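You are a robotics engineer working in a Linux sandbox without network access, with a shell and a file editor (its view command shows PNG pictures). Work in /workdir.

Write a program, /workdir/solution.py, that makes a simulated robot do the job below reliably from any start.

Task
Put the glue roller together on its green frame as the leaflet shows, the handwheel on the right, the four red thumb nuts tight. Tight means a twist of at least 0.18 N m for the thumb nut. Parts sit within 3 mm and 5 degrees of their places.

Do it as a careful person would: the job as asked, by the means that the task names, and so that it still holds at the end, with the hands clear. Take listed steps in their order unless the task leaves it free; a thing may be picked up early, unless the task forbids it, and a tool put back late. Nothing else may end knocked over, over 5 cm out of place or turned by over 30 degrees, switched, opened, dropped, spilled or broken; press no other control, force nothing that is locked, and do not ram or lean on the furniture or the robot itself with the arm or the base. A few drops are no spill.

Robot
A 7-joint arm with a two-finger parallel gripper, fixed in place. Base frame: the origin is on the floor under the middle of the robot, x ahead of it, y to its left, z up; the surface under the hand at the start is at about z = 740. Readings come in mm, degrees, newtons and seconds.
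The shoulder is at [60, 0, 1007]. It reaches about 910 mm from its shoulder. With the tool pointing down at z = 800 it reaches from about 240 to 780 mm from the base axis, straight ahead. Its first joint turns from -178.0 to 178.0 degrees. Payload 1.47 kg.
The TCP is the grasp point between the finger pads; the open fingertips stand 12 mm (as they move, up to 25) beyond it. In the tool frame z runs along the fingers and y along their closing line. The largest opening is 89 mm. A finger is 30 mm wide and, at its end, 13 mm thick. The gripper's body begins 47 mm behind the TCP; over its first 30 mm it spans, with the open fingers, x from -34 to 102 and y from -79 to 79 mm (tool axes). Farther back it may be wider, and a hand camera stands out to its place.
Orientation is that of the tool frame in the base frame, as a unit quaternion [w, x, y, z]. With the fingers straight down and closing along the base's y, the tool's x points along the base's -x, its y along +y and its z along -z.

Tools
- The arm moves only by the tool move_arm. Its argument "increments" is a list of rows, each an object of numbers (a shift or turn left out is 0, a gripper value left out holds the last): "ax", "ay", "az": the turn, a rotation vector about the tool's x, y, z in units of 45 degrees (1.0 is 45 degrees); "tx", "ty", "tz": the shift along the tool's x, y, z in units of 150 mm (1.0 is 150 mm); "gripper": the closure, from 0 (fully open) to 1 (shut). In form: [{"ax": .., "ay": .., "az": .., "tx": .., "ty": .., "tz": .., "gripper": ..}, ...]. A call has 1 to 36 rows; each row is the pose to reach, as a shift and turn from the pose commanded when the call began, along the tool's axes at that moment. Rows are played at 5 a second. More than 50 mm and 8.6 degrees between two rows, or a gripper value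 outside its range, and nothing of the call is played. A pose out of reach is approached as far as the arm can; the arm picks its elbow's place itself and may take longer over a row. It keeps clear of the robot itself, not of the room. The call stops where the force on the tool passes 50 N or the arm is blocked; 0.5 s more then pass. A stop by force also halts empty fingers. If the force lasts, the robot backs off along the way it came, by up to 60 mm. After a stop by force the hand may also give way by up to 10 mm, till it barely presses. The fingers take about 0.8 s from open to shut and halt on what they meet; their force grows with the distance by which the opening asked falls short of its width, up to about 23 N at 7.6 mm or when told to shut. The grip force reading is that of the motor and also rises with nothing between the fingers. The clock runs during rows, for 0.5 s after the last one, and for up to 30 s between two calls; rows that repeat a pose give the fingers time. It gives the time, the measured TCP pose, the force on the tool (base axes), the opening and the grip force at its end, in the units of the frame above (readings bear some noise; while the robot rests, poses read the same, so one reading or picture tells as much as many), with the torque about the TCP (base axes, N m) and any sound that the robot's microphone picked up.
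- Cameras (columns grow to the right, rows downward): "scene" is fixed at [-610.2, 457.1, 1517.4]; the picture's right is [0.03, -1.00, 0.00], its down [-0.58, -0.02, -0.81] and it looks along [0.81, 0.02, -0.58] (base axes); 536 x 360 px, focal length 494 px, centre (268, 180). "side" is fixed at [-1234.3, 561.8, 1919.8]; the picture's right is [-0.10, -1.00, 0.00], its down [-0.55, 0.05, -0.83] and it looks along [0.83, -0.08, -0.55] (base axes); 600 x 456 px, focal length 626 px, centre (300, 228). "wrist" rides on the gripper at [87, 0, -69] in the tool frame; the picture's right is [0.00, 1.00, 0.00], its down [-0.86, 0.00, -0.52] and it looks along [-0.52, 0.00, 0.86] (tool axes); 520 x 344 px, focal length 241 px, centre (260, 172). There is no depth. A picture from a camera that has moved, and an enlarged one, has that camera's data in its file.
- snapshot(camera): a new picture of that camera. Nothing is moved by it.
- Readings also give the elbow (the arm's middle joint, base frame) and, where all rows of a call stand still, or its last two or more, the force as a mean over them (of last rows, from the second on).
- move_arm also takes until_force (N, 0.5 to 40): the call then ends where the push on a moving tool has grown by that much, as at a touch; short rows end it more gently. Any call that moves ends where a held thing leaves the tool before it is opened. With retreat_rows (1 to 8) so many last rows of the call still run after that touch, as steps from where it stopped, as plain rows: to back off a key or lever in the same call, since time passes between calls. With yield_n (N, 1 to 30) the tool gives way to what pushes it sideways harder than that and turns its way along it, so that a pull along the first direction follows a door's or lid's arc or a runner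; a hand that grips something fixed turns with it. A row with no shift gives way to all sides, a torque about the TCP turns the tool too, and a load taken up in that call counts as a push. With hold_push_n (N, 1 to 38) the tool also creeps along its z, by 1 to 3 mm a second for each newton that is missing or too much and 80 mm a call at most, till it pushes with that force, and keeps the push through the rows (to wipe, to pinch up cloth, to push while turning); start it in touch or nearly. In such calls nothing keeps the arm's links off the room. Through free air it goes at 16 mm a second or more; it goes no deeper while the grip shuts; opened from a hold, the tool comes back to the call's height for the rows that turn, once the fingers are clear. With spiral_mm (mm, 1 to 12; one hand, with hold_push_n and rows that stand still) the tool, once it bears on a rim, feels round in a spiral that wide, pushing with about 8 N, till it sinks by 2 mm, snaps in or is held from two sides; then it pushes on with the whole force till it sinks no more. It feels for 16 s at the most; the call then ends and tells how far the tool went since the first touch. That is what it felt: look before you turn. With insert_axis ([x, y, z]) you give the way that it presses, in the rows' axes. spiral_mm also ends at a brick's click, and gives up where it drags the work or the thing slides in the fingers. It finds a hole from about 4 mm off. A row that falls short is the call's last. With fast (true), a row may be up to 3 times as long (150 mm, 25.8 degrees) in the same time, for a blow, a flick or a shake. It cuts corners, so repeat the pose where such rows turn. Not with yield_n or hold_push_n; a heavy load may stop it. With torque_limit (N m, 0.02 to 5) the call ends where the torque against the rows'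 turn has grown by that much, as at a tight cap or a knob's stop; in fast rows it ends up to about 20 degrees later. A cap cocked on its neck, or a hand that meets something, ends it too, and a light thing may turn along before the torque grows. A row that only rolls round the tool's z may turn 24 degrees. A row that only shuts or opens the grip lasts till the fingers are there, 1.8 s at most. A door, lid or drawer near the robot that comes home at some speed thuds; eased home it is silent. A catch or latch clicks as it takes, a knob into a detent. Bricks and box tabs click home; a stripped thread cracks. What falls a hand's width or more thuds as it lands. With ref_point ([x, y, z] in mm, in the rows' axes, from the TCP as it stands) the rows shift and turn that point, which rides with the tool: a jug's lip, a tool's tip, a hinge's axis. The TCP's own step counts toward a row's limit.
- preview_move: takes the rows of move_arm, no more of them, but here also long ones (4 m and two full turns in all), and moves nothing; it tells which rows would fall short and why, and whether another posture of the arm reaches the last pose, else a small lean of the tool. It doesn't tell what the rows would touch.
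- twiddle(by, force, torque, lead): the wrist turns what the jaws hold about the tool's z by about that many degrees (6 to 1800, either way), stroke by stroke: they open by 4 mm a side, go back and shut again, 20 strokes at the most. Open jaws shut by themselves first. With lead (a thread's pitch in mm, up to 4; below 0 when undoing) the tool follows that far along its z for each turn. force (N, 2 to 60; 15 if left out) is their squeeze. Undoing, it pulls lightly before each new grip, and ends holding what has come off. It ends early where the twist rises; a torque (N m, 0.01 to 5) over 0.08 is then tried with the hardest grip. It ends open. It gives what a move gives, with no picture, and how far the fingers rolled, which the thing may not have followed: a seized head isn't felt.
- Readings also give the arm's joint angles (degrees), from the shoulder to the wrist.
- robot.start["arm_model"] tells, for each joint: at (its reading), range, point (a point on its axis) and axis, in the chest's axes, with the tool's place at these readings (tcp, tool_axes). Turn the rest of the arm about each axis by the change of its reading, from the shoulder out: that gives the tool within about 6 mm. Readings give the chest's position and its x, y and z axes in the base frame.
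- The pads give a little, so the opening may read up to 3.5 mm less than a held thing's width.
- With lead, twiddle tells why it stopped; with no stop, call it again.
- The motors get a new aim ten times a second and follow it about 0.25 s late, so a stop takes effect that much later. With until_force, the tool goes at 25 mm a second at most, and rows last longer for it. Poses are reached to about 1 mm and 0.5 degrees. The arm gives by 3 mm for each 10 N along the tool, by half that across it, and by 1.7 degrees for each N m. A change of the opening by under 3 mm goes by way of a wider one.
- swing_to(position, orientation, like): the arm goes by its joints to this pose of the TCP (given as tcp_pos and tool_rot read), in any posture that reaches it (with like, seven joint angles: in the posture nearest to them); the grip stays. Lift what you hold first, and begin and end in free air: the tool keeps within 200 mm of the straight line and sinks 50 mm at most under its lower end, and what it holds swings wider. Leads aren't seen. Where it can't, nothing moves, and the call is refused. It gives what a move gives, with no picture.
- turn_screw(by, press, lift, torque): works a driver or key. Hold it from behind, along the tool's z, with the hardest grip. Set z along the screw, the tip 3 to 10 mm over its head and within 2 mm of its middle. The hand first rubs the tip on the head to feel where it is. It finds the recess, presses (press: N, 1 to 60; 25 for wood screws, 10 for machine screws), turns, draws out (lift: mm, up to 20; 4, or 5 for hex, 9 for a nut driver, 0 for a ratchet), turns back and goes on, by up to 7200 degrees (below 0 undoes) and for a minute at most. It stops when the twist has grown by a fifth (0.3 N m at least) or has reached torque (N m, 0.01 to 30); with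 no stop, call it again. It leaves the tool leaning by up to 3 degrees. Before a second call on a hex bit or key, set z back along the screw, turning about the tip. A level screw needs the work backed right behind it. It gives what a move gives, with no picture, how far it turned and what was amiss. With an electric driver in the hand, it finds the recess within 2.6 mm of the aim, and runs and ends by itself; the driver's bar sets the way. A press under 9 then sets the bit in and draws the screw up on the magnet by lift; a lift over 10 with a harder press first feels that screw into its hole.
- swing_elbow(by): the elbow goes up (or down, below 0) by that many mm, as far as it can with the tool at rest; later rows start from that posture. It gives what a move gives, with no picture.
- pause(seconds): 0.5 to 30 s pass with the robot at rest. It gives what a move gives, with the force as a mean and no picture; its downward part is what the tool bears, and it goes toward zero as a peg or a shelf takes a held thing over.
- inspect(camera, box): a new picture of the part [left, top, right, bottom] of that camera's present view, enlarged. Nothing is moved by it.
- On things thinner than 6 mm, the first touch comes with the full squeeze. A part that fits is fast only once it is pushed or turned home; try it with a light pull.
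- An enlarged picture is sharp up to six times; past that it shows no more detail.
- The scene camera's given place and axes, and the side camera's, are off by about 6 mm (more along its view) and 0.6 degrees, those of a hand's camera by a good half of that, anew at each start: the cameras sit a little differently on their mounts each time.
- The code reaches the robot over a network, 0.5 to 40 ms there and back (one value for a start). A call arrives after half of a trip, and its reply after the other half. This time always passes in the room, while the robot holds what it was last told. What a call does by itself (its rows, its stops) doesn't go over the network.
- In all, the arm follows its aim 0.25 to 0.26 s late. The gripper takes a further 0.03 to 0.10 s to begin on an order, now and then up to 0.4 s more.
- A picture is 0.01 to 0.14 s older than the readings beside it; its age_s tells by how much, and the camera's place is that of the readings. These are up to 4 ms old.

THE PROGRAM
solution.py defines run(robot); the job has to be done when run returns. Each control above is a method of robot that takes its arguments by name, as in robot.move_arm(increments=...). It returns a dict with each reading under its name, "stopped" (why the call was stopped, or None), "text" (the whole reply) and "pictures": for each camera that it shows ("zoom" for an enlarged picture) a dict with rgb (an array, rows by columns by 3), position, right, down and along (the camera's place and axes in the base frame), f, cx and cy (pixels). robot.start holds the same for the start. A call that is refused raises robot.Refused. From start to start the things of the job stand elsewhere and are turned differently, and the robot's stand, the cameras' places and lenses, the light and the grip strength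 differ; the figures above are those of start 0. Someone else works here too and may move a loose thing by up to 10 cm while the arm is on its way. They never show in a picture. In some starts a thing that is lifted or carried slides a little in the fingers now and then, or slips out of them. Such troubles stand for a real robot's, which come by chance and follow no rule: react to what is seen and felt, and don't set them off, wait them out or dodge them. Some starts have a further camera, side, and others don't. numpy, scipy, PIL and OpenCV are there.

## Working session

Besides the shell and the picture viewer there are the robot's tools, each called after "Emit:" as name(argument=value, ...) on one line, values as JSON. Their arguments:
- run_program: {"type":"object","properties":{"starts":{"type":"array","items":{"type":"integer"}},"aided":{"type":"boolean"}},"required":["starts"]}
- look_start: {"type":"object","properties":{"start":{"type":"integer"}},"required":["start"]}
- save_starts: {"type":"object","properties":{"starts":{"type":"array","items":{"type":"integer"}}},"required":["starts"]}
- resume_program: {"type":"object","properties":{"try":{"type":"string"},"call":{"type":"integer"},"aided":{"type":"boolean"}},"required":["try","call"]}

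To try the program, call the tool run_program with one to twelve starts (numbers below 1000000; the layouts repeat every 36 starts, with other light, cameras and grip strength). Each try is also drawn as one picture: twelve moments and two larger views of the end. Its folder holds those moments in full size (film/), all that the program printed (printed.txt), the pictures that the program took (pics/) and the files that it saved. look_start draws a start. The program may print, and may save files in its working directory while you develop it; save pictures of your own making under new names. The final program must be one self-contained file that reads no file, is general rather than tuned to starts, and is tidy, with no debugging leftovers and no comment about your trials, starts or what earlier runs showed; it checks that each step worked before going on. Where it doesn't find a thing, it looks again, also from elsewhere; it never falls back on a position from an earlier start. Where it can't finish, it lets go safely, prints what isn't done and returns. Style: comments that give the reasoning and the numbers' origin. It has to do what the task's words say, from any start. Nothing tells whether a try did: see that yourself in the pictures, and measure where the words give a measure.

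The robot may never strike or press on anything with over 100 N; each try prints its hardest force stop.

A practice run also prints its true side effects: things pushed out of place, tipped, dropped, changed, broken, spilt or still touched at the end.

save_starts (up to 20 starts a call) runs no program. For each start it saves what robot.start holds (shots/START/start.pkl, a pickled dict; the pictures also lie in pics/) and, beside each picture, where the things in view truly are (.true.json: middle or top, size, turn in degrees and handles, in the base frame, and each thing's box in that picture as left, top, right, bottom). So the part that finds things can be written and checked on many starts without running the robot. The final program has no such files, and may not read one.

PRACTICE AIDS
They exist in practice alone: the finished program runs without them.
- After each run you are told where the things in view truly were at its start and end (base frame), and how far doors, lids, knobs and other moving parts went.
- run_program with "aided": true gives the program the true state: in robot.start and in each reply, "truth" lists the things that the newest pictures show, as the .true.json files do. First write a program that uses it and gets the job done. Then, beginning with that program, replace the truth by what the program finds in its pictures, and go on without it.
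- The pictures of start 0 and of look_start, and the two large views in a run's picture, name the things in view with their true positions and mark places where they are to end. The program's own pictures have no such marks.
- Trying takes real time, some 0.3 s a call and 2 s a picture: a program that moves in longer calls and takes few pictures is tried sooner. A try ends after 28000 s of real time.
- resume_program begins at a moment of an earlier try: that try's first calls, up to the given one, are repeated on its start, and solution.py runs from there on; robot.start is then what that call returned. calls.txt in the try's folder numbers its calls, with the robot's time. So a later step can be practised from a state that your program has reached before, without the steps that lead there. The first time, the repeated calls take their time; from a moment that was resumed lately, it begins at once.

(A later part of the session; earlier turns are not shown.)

```bash
cd /workdir; cat src/50_world.py
```

```text
# ---------------------------------------------------------------- room to move

BENCH_LEVEL = 740  # as the task gives it; the survey checks it
CRUISE = 200  # height of the lowest point on the way across: 30 over the studs
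CELL = 4      # of the bench's map, which is laid out in the frame's axes
BENCH_GRID = np.stack(np.meshgrid(np.arange(-900., 900, CELL), np.arange(-400., 500, CELL), 0), -1)[:, :, 0]


def cells(points):
    """The map's rows and columns at these points."""
    col, row = np.moveaxis(np.round((points - BENCH_GRID[0, 0])[..., :2] / CELL).astype(int), -1, 0)
    return np.clip(row, 0, len(BENCH_GRID) - 1), np.clip(col, 0, BENCH_GRID.shape[1] - 1)


class Thing:
    def __init__(self, kind, T):
        self.kind, self.T = kind, T
        self.examined = False  # measured from close by since it last moved
        self.strayed = False   # found again after it went missing, so it may lie any way up
        self.home = False      # seen on its seat
        self.failed = []       # grips that did not work on it

    @property
    def body(self):
        return self.kind.shape, self.T

    @property
    def middle(self):
        return place(self.T, self.kind.shape.middle)

    @property
    def skin(self):
        return place(self.T, self.kind.shape.skin)


def crossing(boxes, points, way):
    """How far along `way` the boxes can be shifted and still hold one of the
    points; 0 if they meet none from where they are on."""
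    way = np.where(np.abs(way) < 1e-4, 1e-4, way)
    q = np.ascontiguousarray((points / way).T, np.float32)
    ends = np.sort(boxes / way[:, None], axis=2).astype(np.float32)
    enter = reduce(np.maximum, [q[k] - ends[:, k, 1:] for k in range(3)])
    leave = reduce(np.minimum, [q[k] - ends[:, k, :1] for k in range(3)])
    return leave[enter < leave].max(initial=0)


class Space:
    """Obstacles: points on things, the bench top, and walls (normal, offset)."""
    CORNERS = np.array(list(itertools.product((0, 1), repeat=3)))

    def __init__(self, points, level, walls):
        self.points, self.level, self.walls = np.asfortranarray(points), level, walls

    def near(self, spot, radius=300):
        return Space(self.points[norm(self.points[:, :2] - spot[:2], axis=1) < radius], self.level, self.walls)

    def distance_to_line(self, a, b):
        """From the nearest of the points that stand high enough to matter."""
        points = self.points[self.points[:, 2] > min(a[2], b[2]) - FOREARM_ROOM] - a
        share = np.clip(points @ (b - a) / norm(b - a) ** 2, 0, 1)
        return norm(points - share[:, None] * (b - a), axis=1).min(initial=np.inf)

    def lift_needed(self, boxes, T, margin):
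        """How far the boxes, posed at T, must be raised to be free there and above."""
        corners = place(T, boxes[:, [0, 1, 2], self.CORNERS].reshape(-1, 3))
        if any((corners @ normal).max() > offset - 2 * margin for normal, offset in self.walls):
            return np.inf
        low, high = corners.min(0), corners.max(0)
        x, y, z = self.points.T
        reach = 2 * margin
        under = (x > low[0] - reach) & (x < high[0] + reach) & (y > low[1] - reach) & (y < high[1] + reach)
        points = (self.points[under & (z > low[2] - reach)] - T[:3, 3]) @ T[:3, :3]
        return max(self.level + 1 - low[2], crossing(boxes + [-margin, margin], points, T[2, :3]))

    def free(self, boxes, T, margin):
        return self.lift_needed(boxes, T, margin) <= 0


class World:
    """Where everything is believed to be."""

    def __init__(self, frame):
        self.frame = frame
        self.things = []
        self.clutter = np.zeros((0, 3))  # points on whatever else stands on the bench
        self.walls = []
        self.bench = np.zeros(BENCH_GRID.shape[:2], bool)  # where the bare top has been seen
        self.top = None                  # the bench top's x and y ranges, in the frame's axes
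        self.leaflet = np.full(BENCH_GRID.shape[1], 1e4)  # the y of its foot at each x of the grid

    @property
    def level(self):
        return self.frame.T[2, 3]

    def bodies(self, *but):
        return [t.body for t in [self.frame] + self.things if t not in but]

    def loose(self, *but):
        return [t for t in self.things if t.kind.handles and not t.home and t not in but]

    def lacks(self, kind):
        return kind.count - sum(t.kind is kind for t in self.things)

    def on_top(self, spots):
        """Which of these places (x, y) lie on the bench top and not behind the leaflet's foot."""
        local = (spots[:, :2] - self.frame.T[:2, 3]) @ self.frame.T[:2, :2]
        before = local[:, 1] < np.interp(local[:, 0], BENCH_GRID[0, :, 0], self.leaflet)
        return before & ((local > self.top[:, 0]) & (local < self.top[:, 1])).all(1)

    def clashes(self, new):
        """Whether a supposed thing would take much the same room as a known one."""
        def within(a, b):
            shape, points = b.kind.shape, place(inv(b.T), a.skin)
            if not b.kind.handles:
                return (shape.distance(points) < -1).mean()
            return ((points > shape.low - 1) & (points < shape.high + 1)).all(1).mean() * bool(a.kind.handles)

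        return any(max(within(new, t), within(t, new)) > .2 for t in [self.frame] + self.things
                   if norm(t.middle - new.middle) < t.kind.radius + new.kind.radius + 60)

    def space(self, *but):
        points = [t.skin for t in [self.frame] + self.things if t not in but]
        return Space(np.vstack(points + [self.clutter]), self.level, self.walls)

    def over(self, kind, T, *but):
        """Loose things that reach over a thing lying at T, or into its place, rather than lie under it."""
        back, found = inv(T), []
        for other in self.loose(*but):
            if norm((other.middle - T[:3, 3])[:2]) < kind.radius + other.kind.radius + 40:
                points = place(back, other.skin - 2 * UP)  # less 2 mm for what merely touches
                above, below = [kind.shape.hides(place(back, T[:3, 3] + a * 1e4 * UP), points).sum() for a in SIDES]
                if above > 2 + below / 4:
                    found.append(other)
        return found

    def pinned(self, thing, *but):
        """Whether another lies on it. Two that seem to lie on each other only touch."""
        return any(thing not in self.over(other.kind, other.T, other) for other in self.over(thing.kind, thing.T, thing, *but))

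    def touching(self, thing, within):
        """The other loose things that come so near it."""
        return [t for t in self.loose(thing) if thing.kind.shape.distance(place(inv(thing.T), t.skin)).min() < within]

    def room(self, usable, *but):
        """For each cell of the map, how far it is to one that is not usable or has something on it."""
        bare = usable.astype(np.uint8)
        bare[cells(place(inv(self.frame.T), self.space(*but).points))] = 0
        return cv2.distanceTransform(bare, cv2.DIST_L2, 5) * CELL


# ---------------------------------------------------------------- grips

RELEASE_PLAY = 3.5  # the pads give by up to 1.75 a side; as much again frees the thing
LIFT_OFF = 85       # straight up by this much clears a standing spacer


class Grip:
    """The tool's pose in a thing's axes, the width held, and what speaks against it."""

    def __init__(self, T, width, cost):
        self.T, self.width, self.cost = T, width, cost


@lru_cache(None)
def grips(kind):
    """All ways to lay the pads on the kind's handles. A good one has much of
    the pad on the face, with the thing's weight hanging right under it."""
    found = []
    for handle, width, half, (low, high) in kind.handles:
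        face = np.array([(u, 0, z) for u in np.linspace(-half, half, 2 * int(half) + 1)
                         for z in np.linspace(low, high, int(high - low) + 1)])
        face, tip = place(handle, face), tip_depth(width)
        for flip, tilt in itertools.product((0, 180), range(0, 360, 10)):
            R = handle @ spin(2, flip) @ spin(1, tilt) @ DOWN
            local, centre = place(inv(R), face), place(inv(R), kind.centre)
            x, z = local[:, 0], local[:, 2]
            shifts = [s for s in range(-70, 71, 5 if half < 20 else 7) if x.min() - 9 < centre[0] + s < x.max() + 9]
            for shift, bite in itertools.product(shifts, (3.5, 4.8, 7, 10, 14, 19, 26)):
                under = np.abs(x - centre[0] - shift) <= 15
                depth = z[under].min() + bite
                touch = under & (z <= depth - .5)
                if touch.sum() < 12 or depth > z[under].max() + 15:
                    continue
                area = touch.sum() * (bite if low == high else 1)
                lever = norm([x[touch].mean() - centre[0], shift / 2, centre[1]])
                cost = 60 / np.sqrt(area) + 12 / bite + lever / (4 + np.hypot(x[touch].std(), z[touch].std()))
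                found.append(Grip(R @ pose((centre[0] + shift, 0, depth - tip)), width, cost))
    return found, np.array([g.T for g in found]), np.array([g.cost for g in found])


def posture_costs(arm, tools, lift=LIFT_OFF):
    """Upright, untwisted and well bent suits the wrist best; past 62 degrees of lean it would meet the bench."""
    lean = np.degrees(np.arccos(np.clip(-tools[:, 2, 2], -1, 1)))
    fine = lean < 62
    fine[fine] = arm.reaches(tools[fine]) & arm.reaches(raised(tools[fine], lift))
    costs = np.full(len(tools), np.inf)
    _, twist, _, bend = arm.posture(tools[fine])
    costs[fine] = lean[fine] / 15 + (twist / 120) ** 2 + np.maximum(LEAST_BEND - bend, 0)
    return costs


class Plan:
    """Take a thing by this grip with the fingers `play` wider a side, and
    bring it to the goal. With a grip of no width it is dragged there."""

    def __init__(self, thing, grip, play, goal, cost):
        self.thing, self.grip, self.play, self.goal, self.cost = thing, grip, play, goal, cost


class Mover:
    """Plans moves of one thing from where it lies, for a step or else to put it down."""

    def __init__(self, arm, thing, space, step=None):
        self.arm, self.thing, self.space, self.here = arm, thing, space, space.near(thing.T[:3, 3])
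        self.fall, self.lift = (step.fall, max(step.hover, LIFT_OFF)) if step else (0, LIFT_OFF)
        options, tools, costs = grips(thing.kind)
        costs = costs + posture_costs(arm, thing.T @ tools)
        failures = sum((norm(tools[:, :3, 3] - T[:3, 3], axis=1) < 15) & (np.abs(tools[:, :3, 1] @ T[:3, 1]) > .8)
                       for T in thing.failed)
        costs += np.where(failures < 3, 8 * failures, np.inf)
        if step:  # held by one wall, a thing droops too much to be fitted
            costs[np.abs((tools[:, :3, 1] * tools[:, :3, 3]).sum(1)) > 20] = np.inf
        if step and thing.kind is NUT:  # the tool's z has to be the thread's axis
            costs[(tools[:, 2, 2] > -.999) | (norm(tools[:, :2, 3], axis=1) > .1)] = np.inf
        usable = np.flatnonzero(np.isfinite(costs))
        self.options, self.tools, self.costs = [options[i] for i in usable], tools[usable], costs[usable]
        self.rooms = {}

    def room_to_take(self, grip):
        """How much wider than the thing the fingers can come down, and the cost of that little."""
        if grip not in self.rooms:
            T, skin = self.thing.T @ grip.T, place(inv(grip.T), self.thing.kind.shape.skin)
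            slant = int(abs(T[2, 1]) * 8)  # fingers that close at a slant still rise straight up
            room = None, np.inf
            for play, margin, cost in ((2, 1, 9), (3.5, 2, 3), (5, 3.5, 1), (8, 6, 0)):
                if not self.here.free(hand_boxes(grip.width, play + slant), T, margin) or crossing(
                        hand_boxes(grip.width + 2 * play) + [-1, 1], skin, -UP):
                    break
                room = play + slant, cost
            self.rooms[grip] = room if room[0] and self.arm.clears(T, self.space) else (None, np.inf)
        return self.rooms[grip]

    def plan(self, goals):
        """The best grip that has room at the thing and at one of the goals, or None."""
        costs = np.array([self.costs + posture_costs(self.arm, goal @ self.tools, self.lift) for goal in goals])
        there = [self.space.near(goal[:3, 3]) for goal in goals]
        best, least = None, np.inf
        for k in np.argsort(costs, axis=None):
            g, i = divmod(k, len(self.options))
            if costs[g, i] >= least:
                break
            grip = self.options[i]
            play, cost = self.room_to_take(grip)
            if costs[g, i] + cost < least:
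                T, boxes = goals[g] @ grip.T, hand_boxes(grip.width, RELEASE_PLAY)
                short, snug = [there[g].lift_needed(boxes, T, margin) for margin in (1.5, 4)]
                cost += costs[g, i] + (short > 0) + short / 4 + 3 * (snug > short + 4)
                if short <= self.fall and cost < least and self.arm.clears(raised(T, short), self.space):
                    best, least = Plan(self.thing, grip, play, goals[g], cost), cost
        return best


def merit_of_places(arm, world, spots, room):
    """Of spots in the frame's axes: room for the hand all round, far
    from the bench's edges, neither at arm's length nor close in."""
    tools = np.array([tool_pose(p, 0) for p in place(world.frame.T, spots * [1, 1, 0] + LIFT_OFF * UP)])
    edge = np.abs(spots[:, :2, None] - world.top).min((1, 2))
    return np.minimum(room, 70) + np.minimum(edge, 140) / 2 - 400 * np.maximum(np.abs(arm.posture(tools).stretch - .65) - .2, 0)


def free_places(arm, world, thing, turns, without=()):
    """For each of the best places to put a thing down, the poses it may have there, so
    many turns from upright: on bare bench, with room round it and within easy reach.
    A roller needs a cradle."""
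    kind, F = thing.kind, world.frame.T
    postures = [side for side in kind.sides if kind.turns(side) == turns]
    if not postures:
        return []
    if kind.rolls:
        cradles = [raised(t.T, kind.rest) for t in world.things if t.kind is CRADLE]
        return [[T, T @ spin(2, 180)] for T in cradles if not world.over(kind, T, thing, *without)]
    distance = world.room(world.bench, thing, *without)
    spots = BENCH_GRID[::3, ::3][distance[::3, ::3] > 12]
    poses = [spin(2, heading) @ side for side in postures for heading in range(0, 360, 30)]
    footprints = [np.unique(np.round(place(T, kind.shape.skin) * [1, 1, 0] / 6), axis=0) * 6 for T in poses]
    room = np.array([distance[cells(spots[:, None] + footprint)].min(1) for footprint in footprints]).T
    merit = merit_of_places(arm, world, spots, room.max(1))
    best = []
    for i in np.argsort(norm(place(F, spots) - thing.middle, axis=1) / 40 - merit):
        if room[i].max() > 12 and len(best) < 8 and all(norm(spots[i] - spots[k]) > 60 for k in best):
            best.append(i)
    return [[F @ pose(spots[i]) @ T for T, r in zip(poses, room[i]) if r > max(12, .5 * room[i].max())] for i in best]


def plans_aside(arm, world, thing, turns, without=()):
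    """Moves that leave the thing in a free place, so many turns from upright:
    the best one to each place, then the next best."""
    mover, places = Mover(arm, thing, world.space(thing, *without)), free_places(arm, world, thing, turns, without)
    for _ in range(2):
        for goals in places:
            plan = mover.plan(goals) if goals else None
            goals[:] = [goal for goal in goals if plan and goal is not plan.goal]
            if plan:
                yield plan


def better_places(arm, world, thing, without):
    """For each way that a thing can slide along the bench, the shift that
    leaves it best placed, if that is with room round it; the best first."""
    kind, F, skin = thing.kind, world.frame.T, thing.skin
    space = world.space(thing, *without)
    distance = world.room(world.on_top(place(F, BENCH_GRID.reshape(-1, 3))).reshape(world.bench.shape), thing, *without)

    def merit(shift):
        room = distance[cells(place(inv(F), skin + shift))].min()
        return merit_of_places(arm, world, place(inv(F), [thing.middle + shift]), room)[0] if room > 14 else -np.inf

    def gap(shift):
        points = space.near(thing.middle + shift, kind.radius + 40).points
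        return kind.shape.distance(place(inv(thing.T), points - shift)).min(initial=1)

    def slides(shift):  # it may go on grazing what it touches now
        return gap(shift) > gap(0 * UP) - 1 and world.on_top(skin + shift).all()

    found = [best_of((merit(shift) - norm(shift) / 20, shift)
                     for shift in itertools.takewhile(slides, np.outer(np.arange(10, 300, 10), way)))
             for way in ring((0, 0), 1, 24) @ F[:3, :2].T]
    return [shift for gain, shift in sorted(found, key=lambda f: -f[0]) if shift is not None and gain > merit(0 * UP) + 8]


def plan_drag(arm, world, thing, without=()):
    """Where the fingers have no room round a thing, their shut tips may still press on
    its top and slide it to a place where they have. That may take several pulls."""
    kind, boxes, space = thing.kind, hand_boxes(0), world.space(thing, *without)
    shifts = [] if kind.rolls or kind.lowest(thing.T) > world.level + 18 else better_places(arm, world, thing, without)
    if not shifts:
        return None

    def clear(T):
        return (arm.reaches(T) and arm.reaches(raised(T, 50), ease=1)
                and space.free(boxes, raised(T, 2), 2) and arm.clears(T, space))

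    size, tools = kind.shape.high - kind.shape.low, []
    along = sorted((d for d in range(-60, 61, 20) if abs(d) < size.max() / 2 - 8), key=abs)
    for lean, d, heading in itertools.product((0, 10, -10, 20, -20), along, range(0, 360, 30)):
        spot = place(thing.T, kind.centre) + d * thing.T[:3, size.argmax()] * [1, 1, 0] - 30 * UP
        T = tool_pose(spot, bearing(world.frame.T[:, 0]) + heading, (0, lean, 0))
        T = T @ pose((13 * np.sign(lean), 0, -tip_depth(0)))  # a leaning tip presses with its corner
        tools.append(raised(T, Space(thing.skin, world.level, []).lift_needed(boxes, T, 0)))

    def first_pull(steps):
        """The press that gets farthest through these shifts, and how far, if others can take over from there."""
        best = 0, None
        for T in tools:  # a less central or upright press has to get clearly farther
            if best[0] < len(steps) and all(clear(pose(steps[k]) @ T) for k in (0, min(best[0] + 2, len(steps) - 1))):
                best = best_of([best, (len(list(itertools.takewhile(lambda step: clear(pose(step) @ T), steps))), T)])
        n, T = best
        if n == len(steps) or n > 4 and first_pull(steps[n - 1:]):
            return Plan(thing, Grip(inv(thing.T) @ T, 0, 0), 0, pose(steps[n - 1]) @ thing.T, 0)

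    for shift in shifts[:3]:
        end = pose(shift) @ kind.squared(thing.T)
        mover = Mover(arm, Thing(kind, raised(end, world.level - kind.lowest(end))), space)
        if any(mover.room_to_take(grip)[0] for grip in mover.options):
            if plan := first_pull(np.linspace(0 * UP, shift, round(norm(shift) / 10) + 1)):
                return plan
    return None


def plan_step(arm, world, step):
    """The next move toward a step: its part to the seat if that can be done at once,
    else the part to a free place for a fresh grip, else out of the way with what
    hinders either, else a drag. Returns the plan and whether it ends on the seat."""
    kind, seat = step.kind, world.frame.T @ pose(step.seat)
    parts = sorted((t for t in world.loose() if t.kind is kind), key=lambda t: (not t.examined, kind.turns(t.T)))

    def to_seat(thing, *without):
        if not world.pinned(thing, *without) and not world.over(kind, seat, thing, *without):
            return Mover(arm, thing, world.space(thing, *without), step).plan([seat @ S for S in kind.symmetries])

    def moves(thing, most_turns, without):
        """To free places, the more upright ones first. One move makes one turn at most."""
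        if not world.pinned(thing, *without):
            for turns in range(max(thing.kind.turns(thing.T) - 1, 0), most_turns + 1):
                yield from plans_aside(arm, world, thing, turns, without)

    def aside(thing, *without):
        plans = moves(thing, thing.kind.turns(thing.T), without)
        return next((plan for plan in plans if norm((plan.goal - thing.T)[:3, 3]) > 40), None)

    def drag(thing, *without):
        if not world.pinned(thing, *without):
            return plan_drag(arm, world, thing, without)

    def for_fresh_grip(thing, *without):
        """A move that leaves the part a turn more upright, or where the next move gets on."""
        turns = kind.turns(thing.T)
        for plan in moves(thing, turns, without):
            after = Thing(kind, plan.goal)
            if turns == 0:
                gets_on = to_seat(after, thing, *without)
            else:
                gets_on = kind.turns(plan.goal) < turns or any(moves(after, turns - 1, (thing, *without)))
            if gets_on:
                return plan

    def hindrances(move, thing):
        """The fewest loose things that must go for the move to work. The hand needs about 130 mm round it."""
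        near = world.touching(thing, 130 + 150 * (move is drag))
        near += [t for t in world.touching(Thing(kind, seat), 130) if move is to_seat and t not in near + [thing]]
        if not near or not move(thing, *near):
            return []
        for other in sorted(near, key=lambda t: -norm(t.middle - thing.middle)):
            if move(thing, *(t for t in near if t is not other)):
                near.remove(other)
        return near

    def making_way(move, thing, tried=()):
        """A move that takes something out of the way of this one for good, or out of the way of that."""
        def helps(plan):
            if plan:
                other, before = plan.thing, plan.thing.T
                other.T = plan.goal
                works = move(thing, *(t for t in hindering if t is not other))
                other.T = before
                return works

        hindering = hindrances(move, thing)
        attempts = [moves(t, t.kind.turns(t.T), ()) for t in hindering] + [map(drag, hindering)]
        deeper = (making_way(aside, t, (*tried, thing, *hindering)) for t in hindering if t not in tried)
        return next(itertools.chain(filter(helps, itertools.chain(*attempts)), filter(None, deeper)), None)

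    # A tumbled part is better set upright first: straight to its seat, the hand would lean far over.
    ways = sorted(itertools.product((to_seat, for_fresh_grip), parts),
                  key=lambda way: way[0] is to_seat and kind.turns(way[1].T) > 0)
    for move, thing in ways:
        if plan := move(thing):
            return plan, move is to_seat
    for move, thing in ways + list(itertools.product((drag, aside), parts)):
        if plan := move in (drag, aside) and move(thing) or making_way(move, thing):
            return plan, False
    raise NoRoom(parts + [t for part in parts for t in world.touching(part, 15) if t not in parts],
                 f"there is no room to take hold of the {kind.name} and seat it")


# ---------------------------------------------------------------- the leaflet's steps

class Step:
    """One part and its seat in the frame's axes.
    entry: the height of the part's origin at which it first meets a guide
    fall: how far it may slide down its guide by itself, where the hand can't follow"""

    def __init__(self, kind, seat, entry, fall=0):
        self.kind, self.seat, self.fall = kind, np.array(seat, float), fall
        self.rise = entry - seat[2]
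        self.hover = max(self.rise + 10, 179 - seat[2])  # it arrives 10 mm over the studs

    def goal_for(self, thing, world):
        """Of the seat's poses that look alike, the one turned most as the thing is."""
        goals = [world.frame.T @ pose(self.seat) @ S for S in self.kind.symmetries]
        return min(goals, key=lambda goal: norm(turn_of(inv(goal) @ thing.T)))

    def is_over_seat(self, thing, world):
        """Whether a thing is on this seat or in the guides that lead to it."""
        goal = self.goal_for(thing, world)
        x, y, z = (thing.T - goal)[:3, 3]
        return np.hypot(x, y) < 5 and z < self.rise + 12 and norm(turn_of(inv(goal) @ thing.T)) < 25


def both_sides(kind, z, entry, fall=0):
    return [Step(kind, (85 * a, 0, z), entry, fall) for a in SIDES]


STEPS = (both_sides(BRASS, 29, 144, 44) + [Step(TROUGH, (0, 0, 12), 17)]
         + [Step(STEEL, (0, 0, 49), 54)]
         + [Step(FEED, (0, -80, 66), 72), Step(WIPER, (0, 28.5, 46), 67, 10)]
         + both_sides(SPACER, 49, 144) + [Step(RUBBER, (0, 0, 123), 128)]
         + both_sides(BLACK, 123, 144, 4) + both_sides(BRIDGE, 144.7, 169)
         + [Step(NUT, (85 * a, 33 * b, 153.7), 169) for a, b in ((-1, -1), (-1, 1), (1, -1), (1, 1))])
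```

```bash
cd /workdir; cat src/60_hand.py src/70_skills.py
```

```text
# ---------------------------------------------------------------- travelling and looking

class Hand:
    """The gripper with its camera: gets about among the things and looks at them."""

    def __init__(self, robot):
        self.robot, self.arm = robot, Arm(robot)
        self.world = None
        self.held, self.hold = None, None  # the thing in the fingers, and its pose in the tool's axes
        self.mount, self.balance = np.eye(4), None

    def boxes(self):
        boxes = hand_boxes(round(self.arm.gap))
        if self.held is None:
            return boxes
        corners = place(self.hold, self.held.kind.shape.corners)
        return np.vstack([boxes, [np.c_[corners.min(0), corners.max(0)]]])

    def aloft(self, T):
        """The pose raised, if need be, till the hand and its load are at cruising height."""
        lowest = place(T, self.boxes()[:, [0, 1, 2], Space.CORNERS].reshape(-1, 3))[:, 2].min()
        return raised(T, max(self.world.level + CRUISE - lowest, 0))

    def way_out(self, T, space):
        """From T straight up as far as need be or the arm reaches, then in
        toward the robot until there is room to turn at cruising height."""
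        arm, top = self.arm, self.aloft(T)
        up = raised(T, max([z for z in np.linspace(0, (top - T)[2, 3], 20) if arm.reaches(raised(T, z))], default=0))
        turning = np.array([spans(125, 125, (self.world.level + CRUISE - top[2, 3], 300))])
        for _ in range(20):
            if arm.posture(top).stretch < .97 and space.free(turning, pose(top[:3, 3]), 5):
                break
            top = arm.drawn_in(top, 15)
        return [up, top]

    def way_across(self, start, end):
        """A leaning hand swings its wrist about as it turns, which may overstretch the
        arm or straighten the wrist. Then it crosses nearer the robot, or more upright."""
        arm = self.arm

        def eased(T, inward, share):
            heading, lean = heading_and_lean(T)
            T = self.aloft(tool_pose(T[:3, 3], heading, share * lean))
            return arm.drawn_in(T, inward * (arm.posture(T).stretch > .7))

        ways = []
        for inward, share in sorted(itertools.product(range(0, 200, 20), (1, .5, 0)), key=lambda p: p[0] - 150 * p[1]):
            way = [start, eased(start, inward, share), eased(end, inward, share), end]
            path = [T for a, b in zip(way, way[1:]) for T in arm.line(a, b, 30, 8)]
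            ways.append((np.count_nonzero(~arm.turns_freely(np.array(path))), way[1:3]))
            if not ways[-1][0]:
                break
        return min(ways, key=lambda way: way[0])[1]

    def travel(self, goal):
        """To a pose that is free from above: directly if the way is clear, else over the top.
        A load stays low for as long as it can, lest it bounce far if it falls."""
        arm, space = self.arm, self.world.space(self.held)

        def clear(T, margin=10):
            return arm.turns_freely(T) and space.free(self.boxes(), T, margin) and arm.clears(T, space)

        route = []
        if not all(map(clear, arm.line(arm.aim, goal, 15, 8))):
            level = arm.line(arm.aim, raised(goal, (arm.aim - goal)[2, 3]), 15, 8) if self.held else []
            low = list(itertools.takewhile(lambda T: clear(T, 20) and arm.turns_freely(self.aloft(T)), level))[3:][-1:]
            out, back = self.way_out((low or [arm.aim])[0], space), self.way_out(goal, space)[::-1]
            route = low + out + self.way_across(out[-1], back[0]) + back
        for T in route + [goal]:
            if norm((T - arm.aim)[:3, 3]) > 1.5 or norm(turn_of(inv(T) @ arm.aim)) > 1:
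                arm.go(T)
                if T[2, 3] > self.world.level + CRUISE:
                    arm.raise_elbow()

    def unwind(self):
        """When the upper arm has passed by the upright, joints 1 and 3 may be left turned
        against each other, near their limits. With it upright they turn back on the spot."""
        arm = self.arm
        if abs(arm.reply["joint angles"][2]) < 75 and not arm.cramped:
            return
        ahead = across(self.world.frame.middle - arm.shoulder, UP)
        over = arm.shoulder + (self.world.level + CRUISE + 130 - arm.shoulder[2]) * UP
        T = min((tool_pose(over + ahead * r, bearing(ahead) + 180) for r in range(300, 600, 10)),
                key=lambda T: abs(arm.posture(T).behind))
        try:
            self.travel(T)
        except Trouble:  # a joint at its limit may leave all of the way to the swing, which sinks by up to 50 mm
            if not arm.cramped or (self.aloft(arm.at) - arm.at)[2, 3] > 0:
                raise
        arm.swing_to(T)

    def open_wide(self):
        if self.arm.closure and self.held is None:
            self.arm.fingers(OPENING)

    def shoot(self, points, zoom=None):
        """A picture by the hand's camera, centred on the points and enlarged to hold them."""
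        size = np.array([520, 344])
        q = place(inv(self.arm.at @ CAMERA), np.atleast_2d(points))
        uv = np.clip(q[:, :2] / np.maximum(q[:, 2:], 20) * FOCAL + size / 2, 0, size)
        zoom = zoom or np.clip((size / (np.ptp(uv, axis=0) + 30)).min(), 1, 5)
        half = size / 2 / zoom
        at = np.clip((uv.min(0) + uv.max(0)) / 2, half, size - half)
        reply = self.robot.inspect(camera="wrist", box=[float(v) for v in (*at - half, *at + half)])
        fingers = fingers_shape(round(self.arm.gap)), self.arm.at
        view = View(reply["pictures"]["zoom"], self.mount, fingers, self.balance)
        self.balance = view.balance
        return view

    def stations(self, target, elevation, distance, above_centre=12):
        """Reachable tool poses, all round, whose camera sees the target from
        that elevation; a little above the picture's centre is clear of the fingers."""
        found = []
        for heading in range(0, 360, 15):
            T = tool_pose((0, 0, 0), heading, (0, elevation - above_centre - 58.8, 0))
            camera = T @ CAMERA @ spin(0, above_centre)
            T[:3, 3] = target - camera[:3, 2] * distance - camera[:3, 3]
            if self.arm.reaches(T) and self.arm.turns_freely(T):
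                found.append(T)
        return found

    def look_at(self, points, elevation, but=None, unlike=()):
        """Goes where most of these points show, from another side than the
        views `unlike`, and takes an enlarged picture."""
        world, target = self.world, (points.min(0) + points.max(0)) / 2
        space, others = world.space(self.held), world.bodies(but, self.held)
        sample = some(points, 30)
        nearest = 170 + .8 * norm(np.ptp(points, axis=0))

        def merit(T):
            eye = (T @ CAMERA)[:3, 3]
            ray = (eye - target) / norm(eye - target)
            hidden = np.zeros(len(sample), bool)
            for shape, P in others:
                if norm((P[:3, 3] - target)[:2]) < 280:
                    hidden |= shape.hides(place(inv(P), eye), place(inv(P), sample))
            alike = max([ray @ (v.eye - target) / norm(v.eye - target) for v in unlike], default=0)
            twist = self.arm.posture(T).twist
            effort = abs(twist - self.arm.reply["joint angles"][6]) / 1500 + (twist / 400) ** 2
            return -3 * hidden.mean() - 2 * max(alike - .8, 0) - effort - norm(eye - target) / 1500

        for lower in (0, 15, 30):
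            found = [T for distance in (nearest, nearest + 70, nearest + 160)
                     for T in self.stations(target, elevation - lower, distance)
                     if space.free(hand_boxes(0, OPENING / 2), T, 15)]
            if found:
                self.travel(max(found, key=merit))
                self.open_wide()
                return self.shoot(np.vstack([points + d for d in 12 * np.vstack([np.eye(3), -np.eye(3)])]))
        raise Lost([but], "the camera can get to no place from which to look")


# ---------------------------------------------------------------- taking and fitting parts

GIVE = .15         # mm that the arm gives sideways for each newton
TIGHT = .18        # N m, as the task asks
TIGHTEN_TO = .3    # N m: a good margin over that, and about what the pads can pass on


class Fitter(Surveyor):
    """Takes parts, and sets them on their seats or down on the bench."""

    def shift(self, by, **options):
        """A move from the present aim; in touch with something, that is what counts."""
        return self.arm.move(pose(by) @ self.arm.aim, **options)

    def take(self, plan):
        arm, thing, grip = self.arm, plan.thing, plan.grip
        kind, T = thing.kind, thing.T @ grip.T
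        arm.fingers(grip.width + 2 * plan.play)
        self.travel(raised(T, LIFT_OFF))
        self.last_look(thing)
        thing.examined = False
        thing.failed.append(grip.T)  # until it has proved itself
        if arm.move(raised(T, 30), stride=5, until_force=3) or (
                arm.move(T, stride=2.5, until_force=3) and norm((arm.at - T)[:3, 3]) > 1.5):
            raise Trouble(f"the fingers met something on the way to the {kind.name}")
        arm.fingers(0)
        if abs(arm.gap - grip.width) > min(2.5, grip.width / 2):
            gap = arm.gap
            arm.fingers(grip.width + 2 * plan.play)
            if gap < grip.width / 2:
                raise Lost([thing], f"the fingers found no {kind.name} between them")
            thing.strayed = True
            raise Trouble(f"the fingers closed to {gap:.0f} mm on the {kind.name}, not {grip.width:.0f}")
        self.held, self.width = thing, grip.width
        self.hold = self.centred(inv(arm.at) @ thing.T, inv(grip.T))
        self.carry(self.shift(30 * UP, stride=3, until_force=15))
        self.carry(arm.go(raised(T, LIFT_OFF), stride=10))
        thing.failed.pop()

    def drag(self, plan):
        """Presses the shut fingertips on a thing and slides it: they grip better than the bench does."""
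        arm, thing = self.arm, plan.thing
        T = thing.T @ plan.grip.T
        arm.fingers(0)
        self.travel(raised(T, 50))
        thing.examined, thing.strayed = False, True
        if not arm.move(raised(T, -6), stride=2.5, until_force=3) or (arm.at - T)[2, 3] > 8:
            raise Trouble(f"the fingertips did not come down on the {thing.kind.name}")
        self.shift((plan.goal - thing.T)[:3, 3], stride=4, hold_push_n=6)
        note('dragged', (arm.at - T)[:3, 3], (plan.goal - thing.T)[:3, 3], arm.force)
        arm.lose_aim()
        thing.T = pose((arm.at - T)[:3, 3] * [1, 1, 0]) @ thing.T
        self.shift(50 * UP, stride=6, until_force=15)

    def last_look(self, thing):
        """Someone may have moved the thing, or another next to it, while the hand was on its way."""
        kind, others = thing.kind, self.world.bodies(thing)
        view = self.shoot(thing.skin)
        seen = fit(kind.shape, thing.T, [view], (3, 2, 1.5), (3, 3, .1, .1, .1, 3), others)
        match = agreement(kind, seen, [view], others)
        note('last look', d6(inv(thing.T) @ seen), match); keep(view, [thing.body], 'last', others)
        if match is not None and (match < FOUND - .15 or norm((seen - thing.T)[:3, 3]) > 2.5):
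            raise Lost([thing], f"the {kind.name} is no longer where it was seen")
        self.check_around(thing)

    @staticmethod
    def centred(hold, like):
        """The pads square a thing up between them: of its pose in the tool only
        x, z and the turn about y stay free; the rest is as in `like`."""
        turn = turn_of(hold @ inv(like))[1]
        T = spin(1, turn) @ like
        T[[0, 2], 3] = hold[[0, 2], 3]
        return T

    def holding(self):
        return self.held is not None and abs(self.arm.gap - self.width) < min(2.5, self.width / 2)

    def carry(self, stopped=None):
        """Checks, after a move, that the thing is still in the fingers and has come along."""
        if not self.holding():
            raise Trouble(f"the {self.held.kind.name} slipped out of the fingers")
        if stopped:
            raise Trouble(f"the {self.held.kind.name} caught on something: {stopped}")

    def check_hold(self):
        """Looks where the held thing now sits; returns whether it has slid or swung between
        the pads. One picture tells its depth poorly, so that takes a clearly better fit."""
        arm, kind = self.arm, self.held.kind
        view = self.shoot(place(arm.at @ self.hold, kind.shape.skin))
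        record('hold', self, self.held, [view])

        def attempt(hold, spread, reaches=(4, 3, 2, 1.5, 1, 1, .7)):
            seen = fit(kind.shape, arm.at @ hold, [view], reaches, spread, axes=arm.at[:3, :3])
            return outline_share(kind.shape, seen, [view]), inv(arm.at) @ seen

        kept = attempt(self.hold, (.3, .3, .1, .05, .15, .05), (2, 1.5, 1, .7))
        nudged = attempt(self.hold, (1, .3, 1, .1, 1, .1), (3, 2, 1.5, 1, 1, .7))
        pivot = (0, 0, tip_depth(self.width) - 6)
        tries = [attempt(pose((0, 0, slide)) @ about(pivot, spin(1, swing)) @ self.hold, (5, .5, 3, .3, 8, .3))
                 for swing in (0, 12, -12, 25, -25) for slide in (0, 6)]
        # Its weight may swing a thing down, but not up.
        lever = np.cross(arm.at[2, :3], place(self.hold, kind.centre) - pivot)[1]
        moved = best_of([t for t in tries if turn_of(t[1] @ inv(self.hold))[1] * lever > -40])
        slid = moved[0] > max(kept[0], nudged[0], .33) + .12
        note('in hand', slid, kept[0], nudged[0], moved[0], moved[0] and d6(moved[1] @ inv(self.hold)))
        self.hold = self.centred((moved if slid else kept)[1], self.hold)
        keep(view, [(kind.shape, arm.at @ self.hold)], 'hold')
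        return slid

    def press_down(self, to, force=4):
        """Lowers the held thing's origin to that height; returns how far above it it stopped."""
        def height():
            return (self.arm.at @ self.hold)[2, 3] - to

        if height() < 12 or not self.shift(-(height() - 6) * UP, stride=3, until_force=force):
            self.shift(-height() * UP, stride=1, until_force=force)
        self.carry()
        return height()

    def offset_from(self, goal):
        return (self.arm.at @ self.hold - goal)[:3, 3] * [1, 1, 0]

    def home_in(self, goal, height):
        """Brings the held thing to that height over its goal. A move lands up
        to a millimetre or two off, but the readings are true: the last
        stretch is made in steps, each of which takes out the miss of the one before."""
        self.carry(self.arm.go(raised(goal, height + 6) @ inv(self.hold), stride=8))
        for _ in range(3):
            note('home', self.offset_from(goal))
            self.carry(self.shift(-self.offset_from(goal) - 2 * UP, stride=1.5))
        note('homed', self.offset_from(goal))

    def feel_about(self, radius, back=np.zeros(3)):
        """Shifts by `back` and circles with a light push, so that the thing
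        drops into a guide whose rim it stands on."""
        start = pose(back - UP) @ self.arm.aim  # 1 mm is a push of 3 N
        circle = [pose((x, y, 0)) @ start for x, y in ring((0, 0), radius, 12)]
        self.arm.play([start] * 2 + circle + circle[:1] + [start] * 3)

    def rock(self):
        """Tilts the held thing to and fro about its foot while it sinks, which
        squares it between the pads if it has jammed askew in its guide."""
        aim = self.arm.aim
        foot = min(self.hold[:3, 3], place(self.hold, 2 * self.held.kind.shape.middle), key=lambda p: place(aim, p)[2])
        swings = 7 * np.sin(np.arange(25) * np.pi / 6) * np.linspace(1, .4, 25)
        self.arm.play([raised(aim @ about(foot, spin(1, a)), -.3 * i) for i, a in enumerate(swings)], until_force=12)
        self.arm.move(pose((self.arm.aim - aim)[:3, 3] * UP) @ aim, swing=2)

    def ease(self):
        """Gives way to what pushes the held thing aside."""
        push = self.arm.force * [1, 1, 0]
        if norm(push) > 1.5:
            self.shift(np.clip(GIVE * push, -1.5, 1.5))

    def insert(self, step, goal):
        """Lowers the held part onto its seat, feeling its way into the guides, and lets go."""
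        arm, kind = self.arm, step.kind
        # The wiper is only 2 mm shorter than the posts are apart. Turned
        # askew it passes between them with 3 mm to spare at each end.
        askew = spin(2, 14 * (kind is WIPER))
        self.carry(self.travel(raised(goal, step.hover) @ askew @ inv(self.hold)))
        slid = self.check_hold()
        T = goal @ inv(self.hold)
        fall = self.world.space(self.held).lift_needed(hand_boxes(self.width, RELEASE_PLAY), T, .7)
        note('fall', fall)
        if fall > step.fall + 3 or slid and not arm.reaches(T, ease=1):
            raise Trouble(f"the {kind.name} has slid in the fingers too far to be seated")
        if kind is WIPER:
            self.carry(arm.go(raised(goal, step.hover) @ askew @ inv(self.hold), stride=5))
            if self.press_down(goal[2, 3] + step.rise + 15, 2.5) > 1.5:
                raise Trouble("the wiper bar does not pass between the posts")
            self.carry(arm.move(raised(T, step.rise + 15), swing=2))
            self.ease()
        else:
            self.home_in(goal, step.rise + 4)
        # A nut's thread starts 5 mm up; a part that is well down its guide slides on by itself.
        depth = fall + 1 if fall else -1.5
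        enough = 7.5 if kind is NUT else max(depth + 3, min(step.fall, 6))
        for radius in (.6, .9, 1.3, .6, 1.8, 2.4, .9, 0):
            above = self.press_down(goal[2, 3] + depth, 4 + 3 * (radius > 1)) + depth
            note('down', d6(inv(goal) @ arm.at @ self.hold), self.world.frame.T[:3, :3].T @ arm.force)
            if above < enough or not radius:
                break
            on_rim = above > step.rise - 1.5
            self.feel_about(radius, -self.offset_from(goal) * on_rim)
            if not on_rim:
                self.ease()
            if step.rise > 20 and kind.radius < 25 and step.rise - 20 < above < step.rise - 1.5 and radius > 1:
                self.rock()
        # If it is well within its guides, only the fingers may be what jams it. A look will tell.
        if above > step.rise - min(.3 * step.rise, 15):
            raise Trouble(f"the {kind.name} sticks {above:.0f} mm above its seat")
        self.let_go(goal)

    def set_down(self, goal):
        """Puts the held thing on the bench, by feel: level, if the hand has room to make up for a slide."""
        arm, kind, T = self.arm, self.held.kind, goal @ inv(self.hold)
        self.carry(self.travel(raised(T, LIFT_OFF)))
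        self.check_hold()
        level = goal @ inv(self.hold)
        if arm.reaches(level, ease=1) and self.world.space(self.held).lift_needed(
                hand_boxes(self.width, RELEASE_PLAY), level, 1) < 4:
            T = level
        T = raised(T, kind.lowest(goal) - kind.lowest(T @ self.hold))
        self.carry(arm.go(raised(T, 40), stride=10))
        if self.press_down((T @ self.hold)[2, 3] - 2, 3) > 9:
            self.world.bench[cells(place(inv(self.world.frame.T) @ goal, kind.shape.skin))] = False
            raise Trouble(f"something is in the place where the {kind.name} was to be put down")
        self.let_go(goal)

    def let_go(self, T):
        """Opens the fingers, with the thing believed at T, and draws them up and away."""
        thing, arm = self.held, self.arm
        arm.fingers(self.width + 2 * RELEASE_PLAY)
        thing.T, self.held = T, None
        if self.shift(30 * UP, stride=3, until_force=6):
            raise Trouble(f"the fingers caught on the {thing.kind.name}")
        self.shift((LIFT_OFF - 30) * UP, stride=10, until_force=6)

    def check_seat(self, step, thing):
        """Looks from two sides how a part sits; one that has stuck is somewhere up its guide."""
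        kind, goal, others = thing.kind, step.goal_for(thing, self.world), self.world.bodies(thing)
        thing.T, views, tries = goal, [], []
        for elevation in (60, 50, 75):
            views.append(self.look_at(thing.skin, elevation, thing, views))
            if len(views) > 1:
                tries = []
                for dz in np.arange(0, step.rise + 8, 8):
                    if best_of(tries)[0] < GOOD - .1:
                        P = fit(kind.shape, raised(goal, dz), views, (5, 4, 3, 2, 1.5, 1, 1), (3, 3, 5, 3, 3, 3), others)
                        tries.append(((agreement(kind, P, views, others) or 0) - .05 * bool(dz), P))
                if best_of(tries)[0] > FOUND:
                    break
        match, seen = best_of(tries)
        note('seat', d6(inv(goal) @ seen), match, len(views)); keep(views[0], [(kind.shape, seen)], 'seat', others)
        if match < FOUND - .15:
            raise Lost([thing], f"the {kind.name} is not to be seen on its seat")
        seen = raised(seen, .5)  # bright edges bloom outward, which makes things look that much lower
        x, y, z = (seen - goal)[:3, 3]
        tilt = norm(turn_of(inv(goal) @ seen) * [1, 1, kind is not NUT])
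        seated = np.hypot(x, y) < 2.8 and -3.5 < z < 2 and tilt < 4.5  # the seat itself keeps a part from being low
        thing.T, thing.examined = goal if seated else seen, True
        return seated

    def tighten(self, nut):
        """Screws a nut down its stud; returns the greatest twist that it was felt to bear."""
        arm = self.arm
        # The fingertips stay 8 mm over the bridge bar, and sink 3 mm in a call.
        spot = np.r_[nut.T[:2, 3], self.world.level + STEPS[-1].seat[2] + 8 + tip_depth(26)]
        T = min((tool_pose(spot, heading) for heading in range(0, 360, 15)), key=lambda T: abs(arm.posture(T).twist))
        arm.fingers(42)
        self.travel(raised(T, 40))
        if arm.move(T, stride=2.5, until_force=3):
            raise Trouble("the fingers met something on the way to a thumb nut")
        twists = []
        for _ in range(8):  # a call makes two and a half turns, and the thread has five and a half
            stopped = arm.twiddle(by=1800, lead=1, torque=TIGHTEN_TO)
            note('twiddle', stopped, arm.reply.get('fingers rolled'), arm.reply.get('strokes'), arm.at[2, 3] - spot[2], arm.reply.get('sound'))
            if stopped:
                told = re.search(r"(\d\.\d+) N m", stopped)
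                twists.append(TIGHTEN_TO if "torque asked" in stopped else float(told[1]) if told else 0)
                if twists[-1] > TIGHT + .06 or len(twists) == 4:
                    break
            arm.fingers(42)
            arm.go(tool_pose(spot, heading_and_lean(arm.at)[0]), stride=3)
        arm.fingers(42)
        self.shift(40 * UP, stride=4, until_force=6)
        return max(twists, default=0)
```

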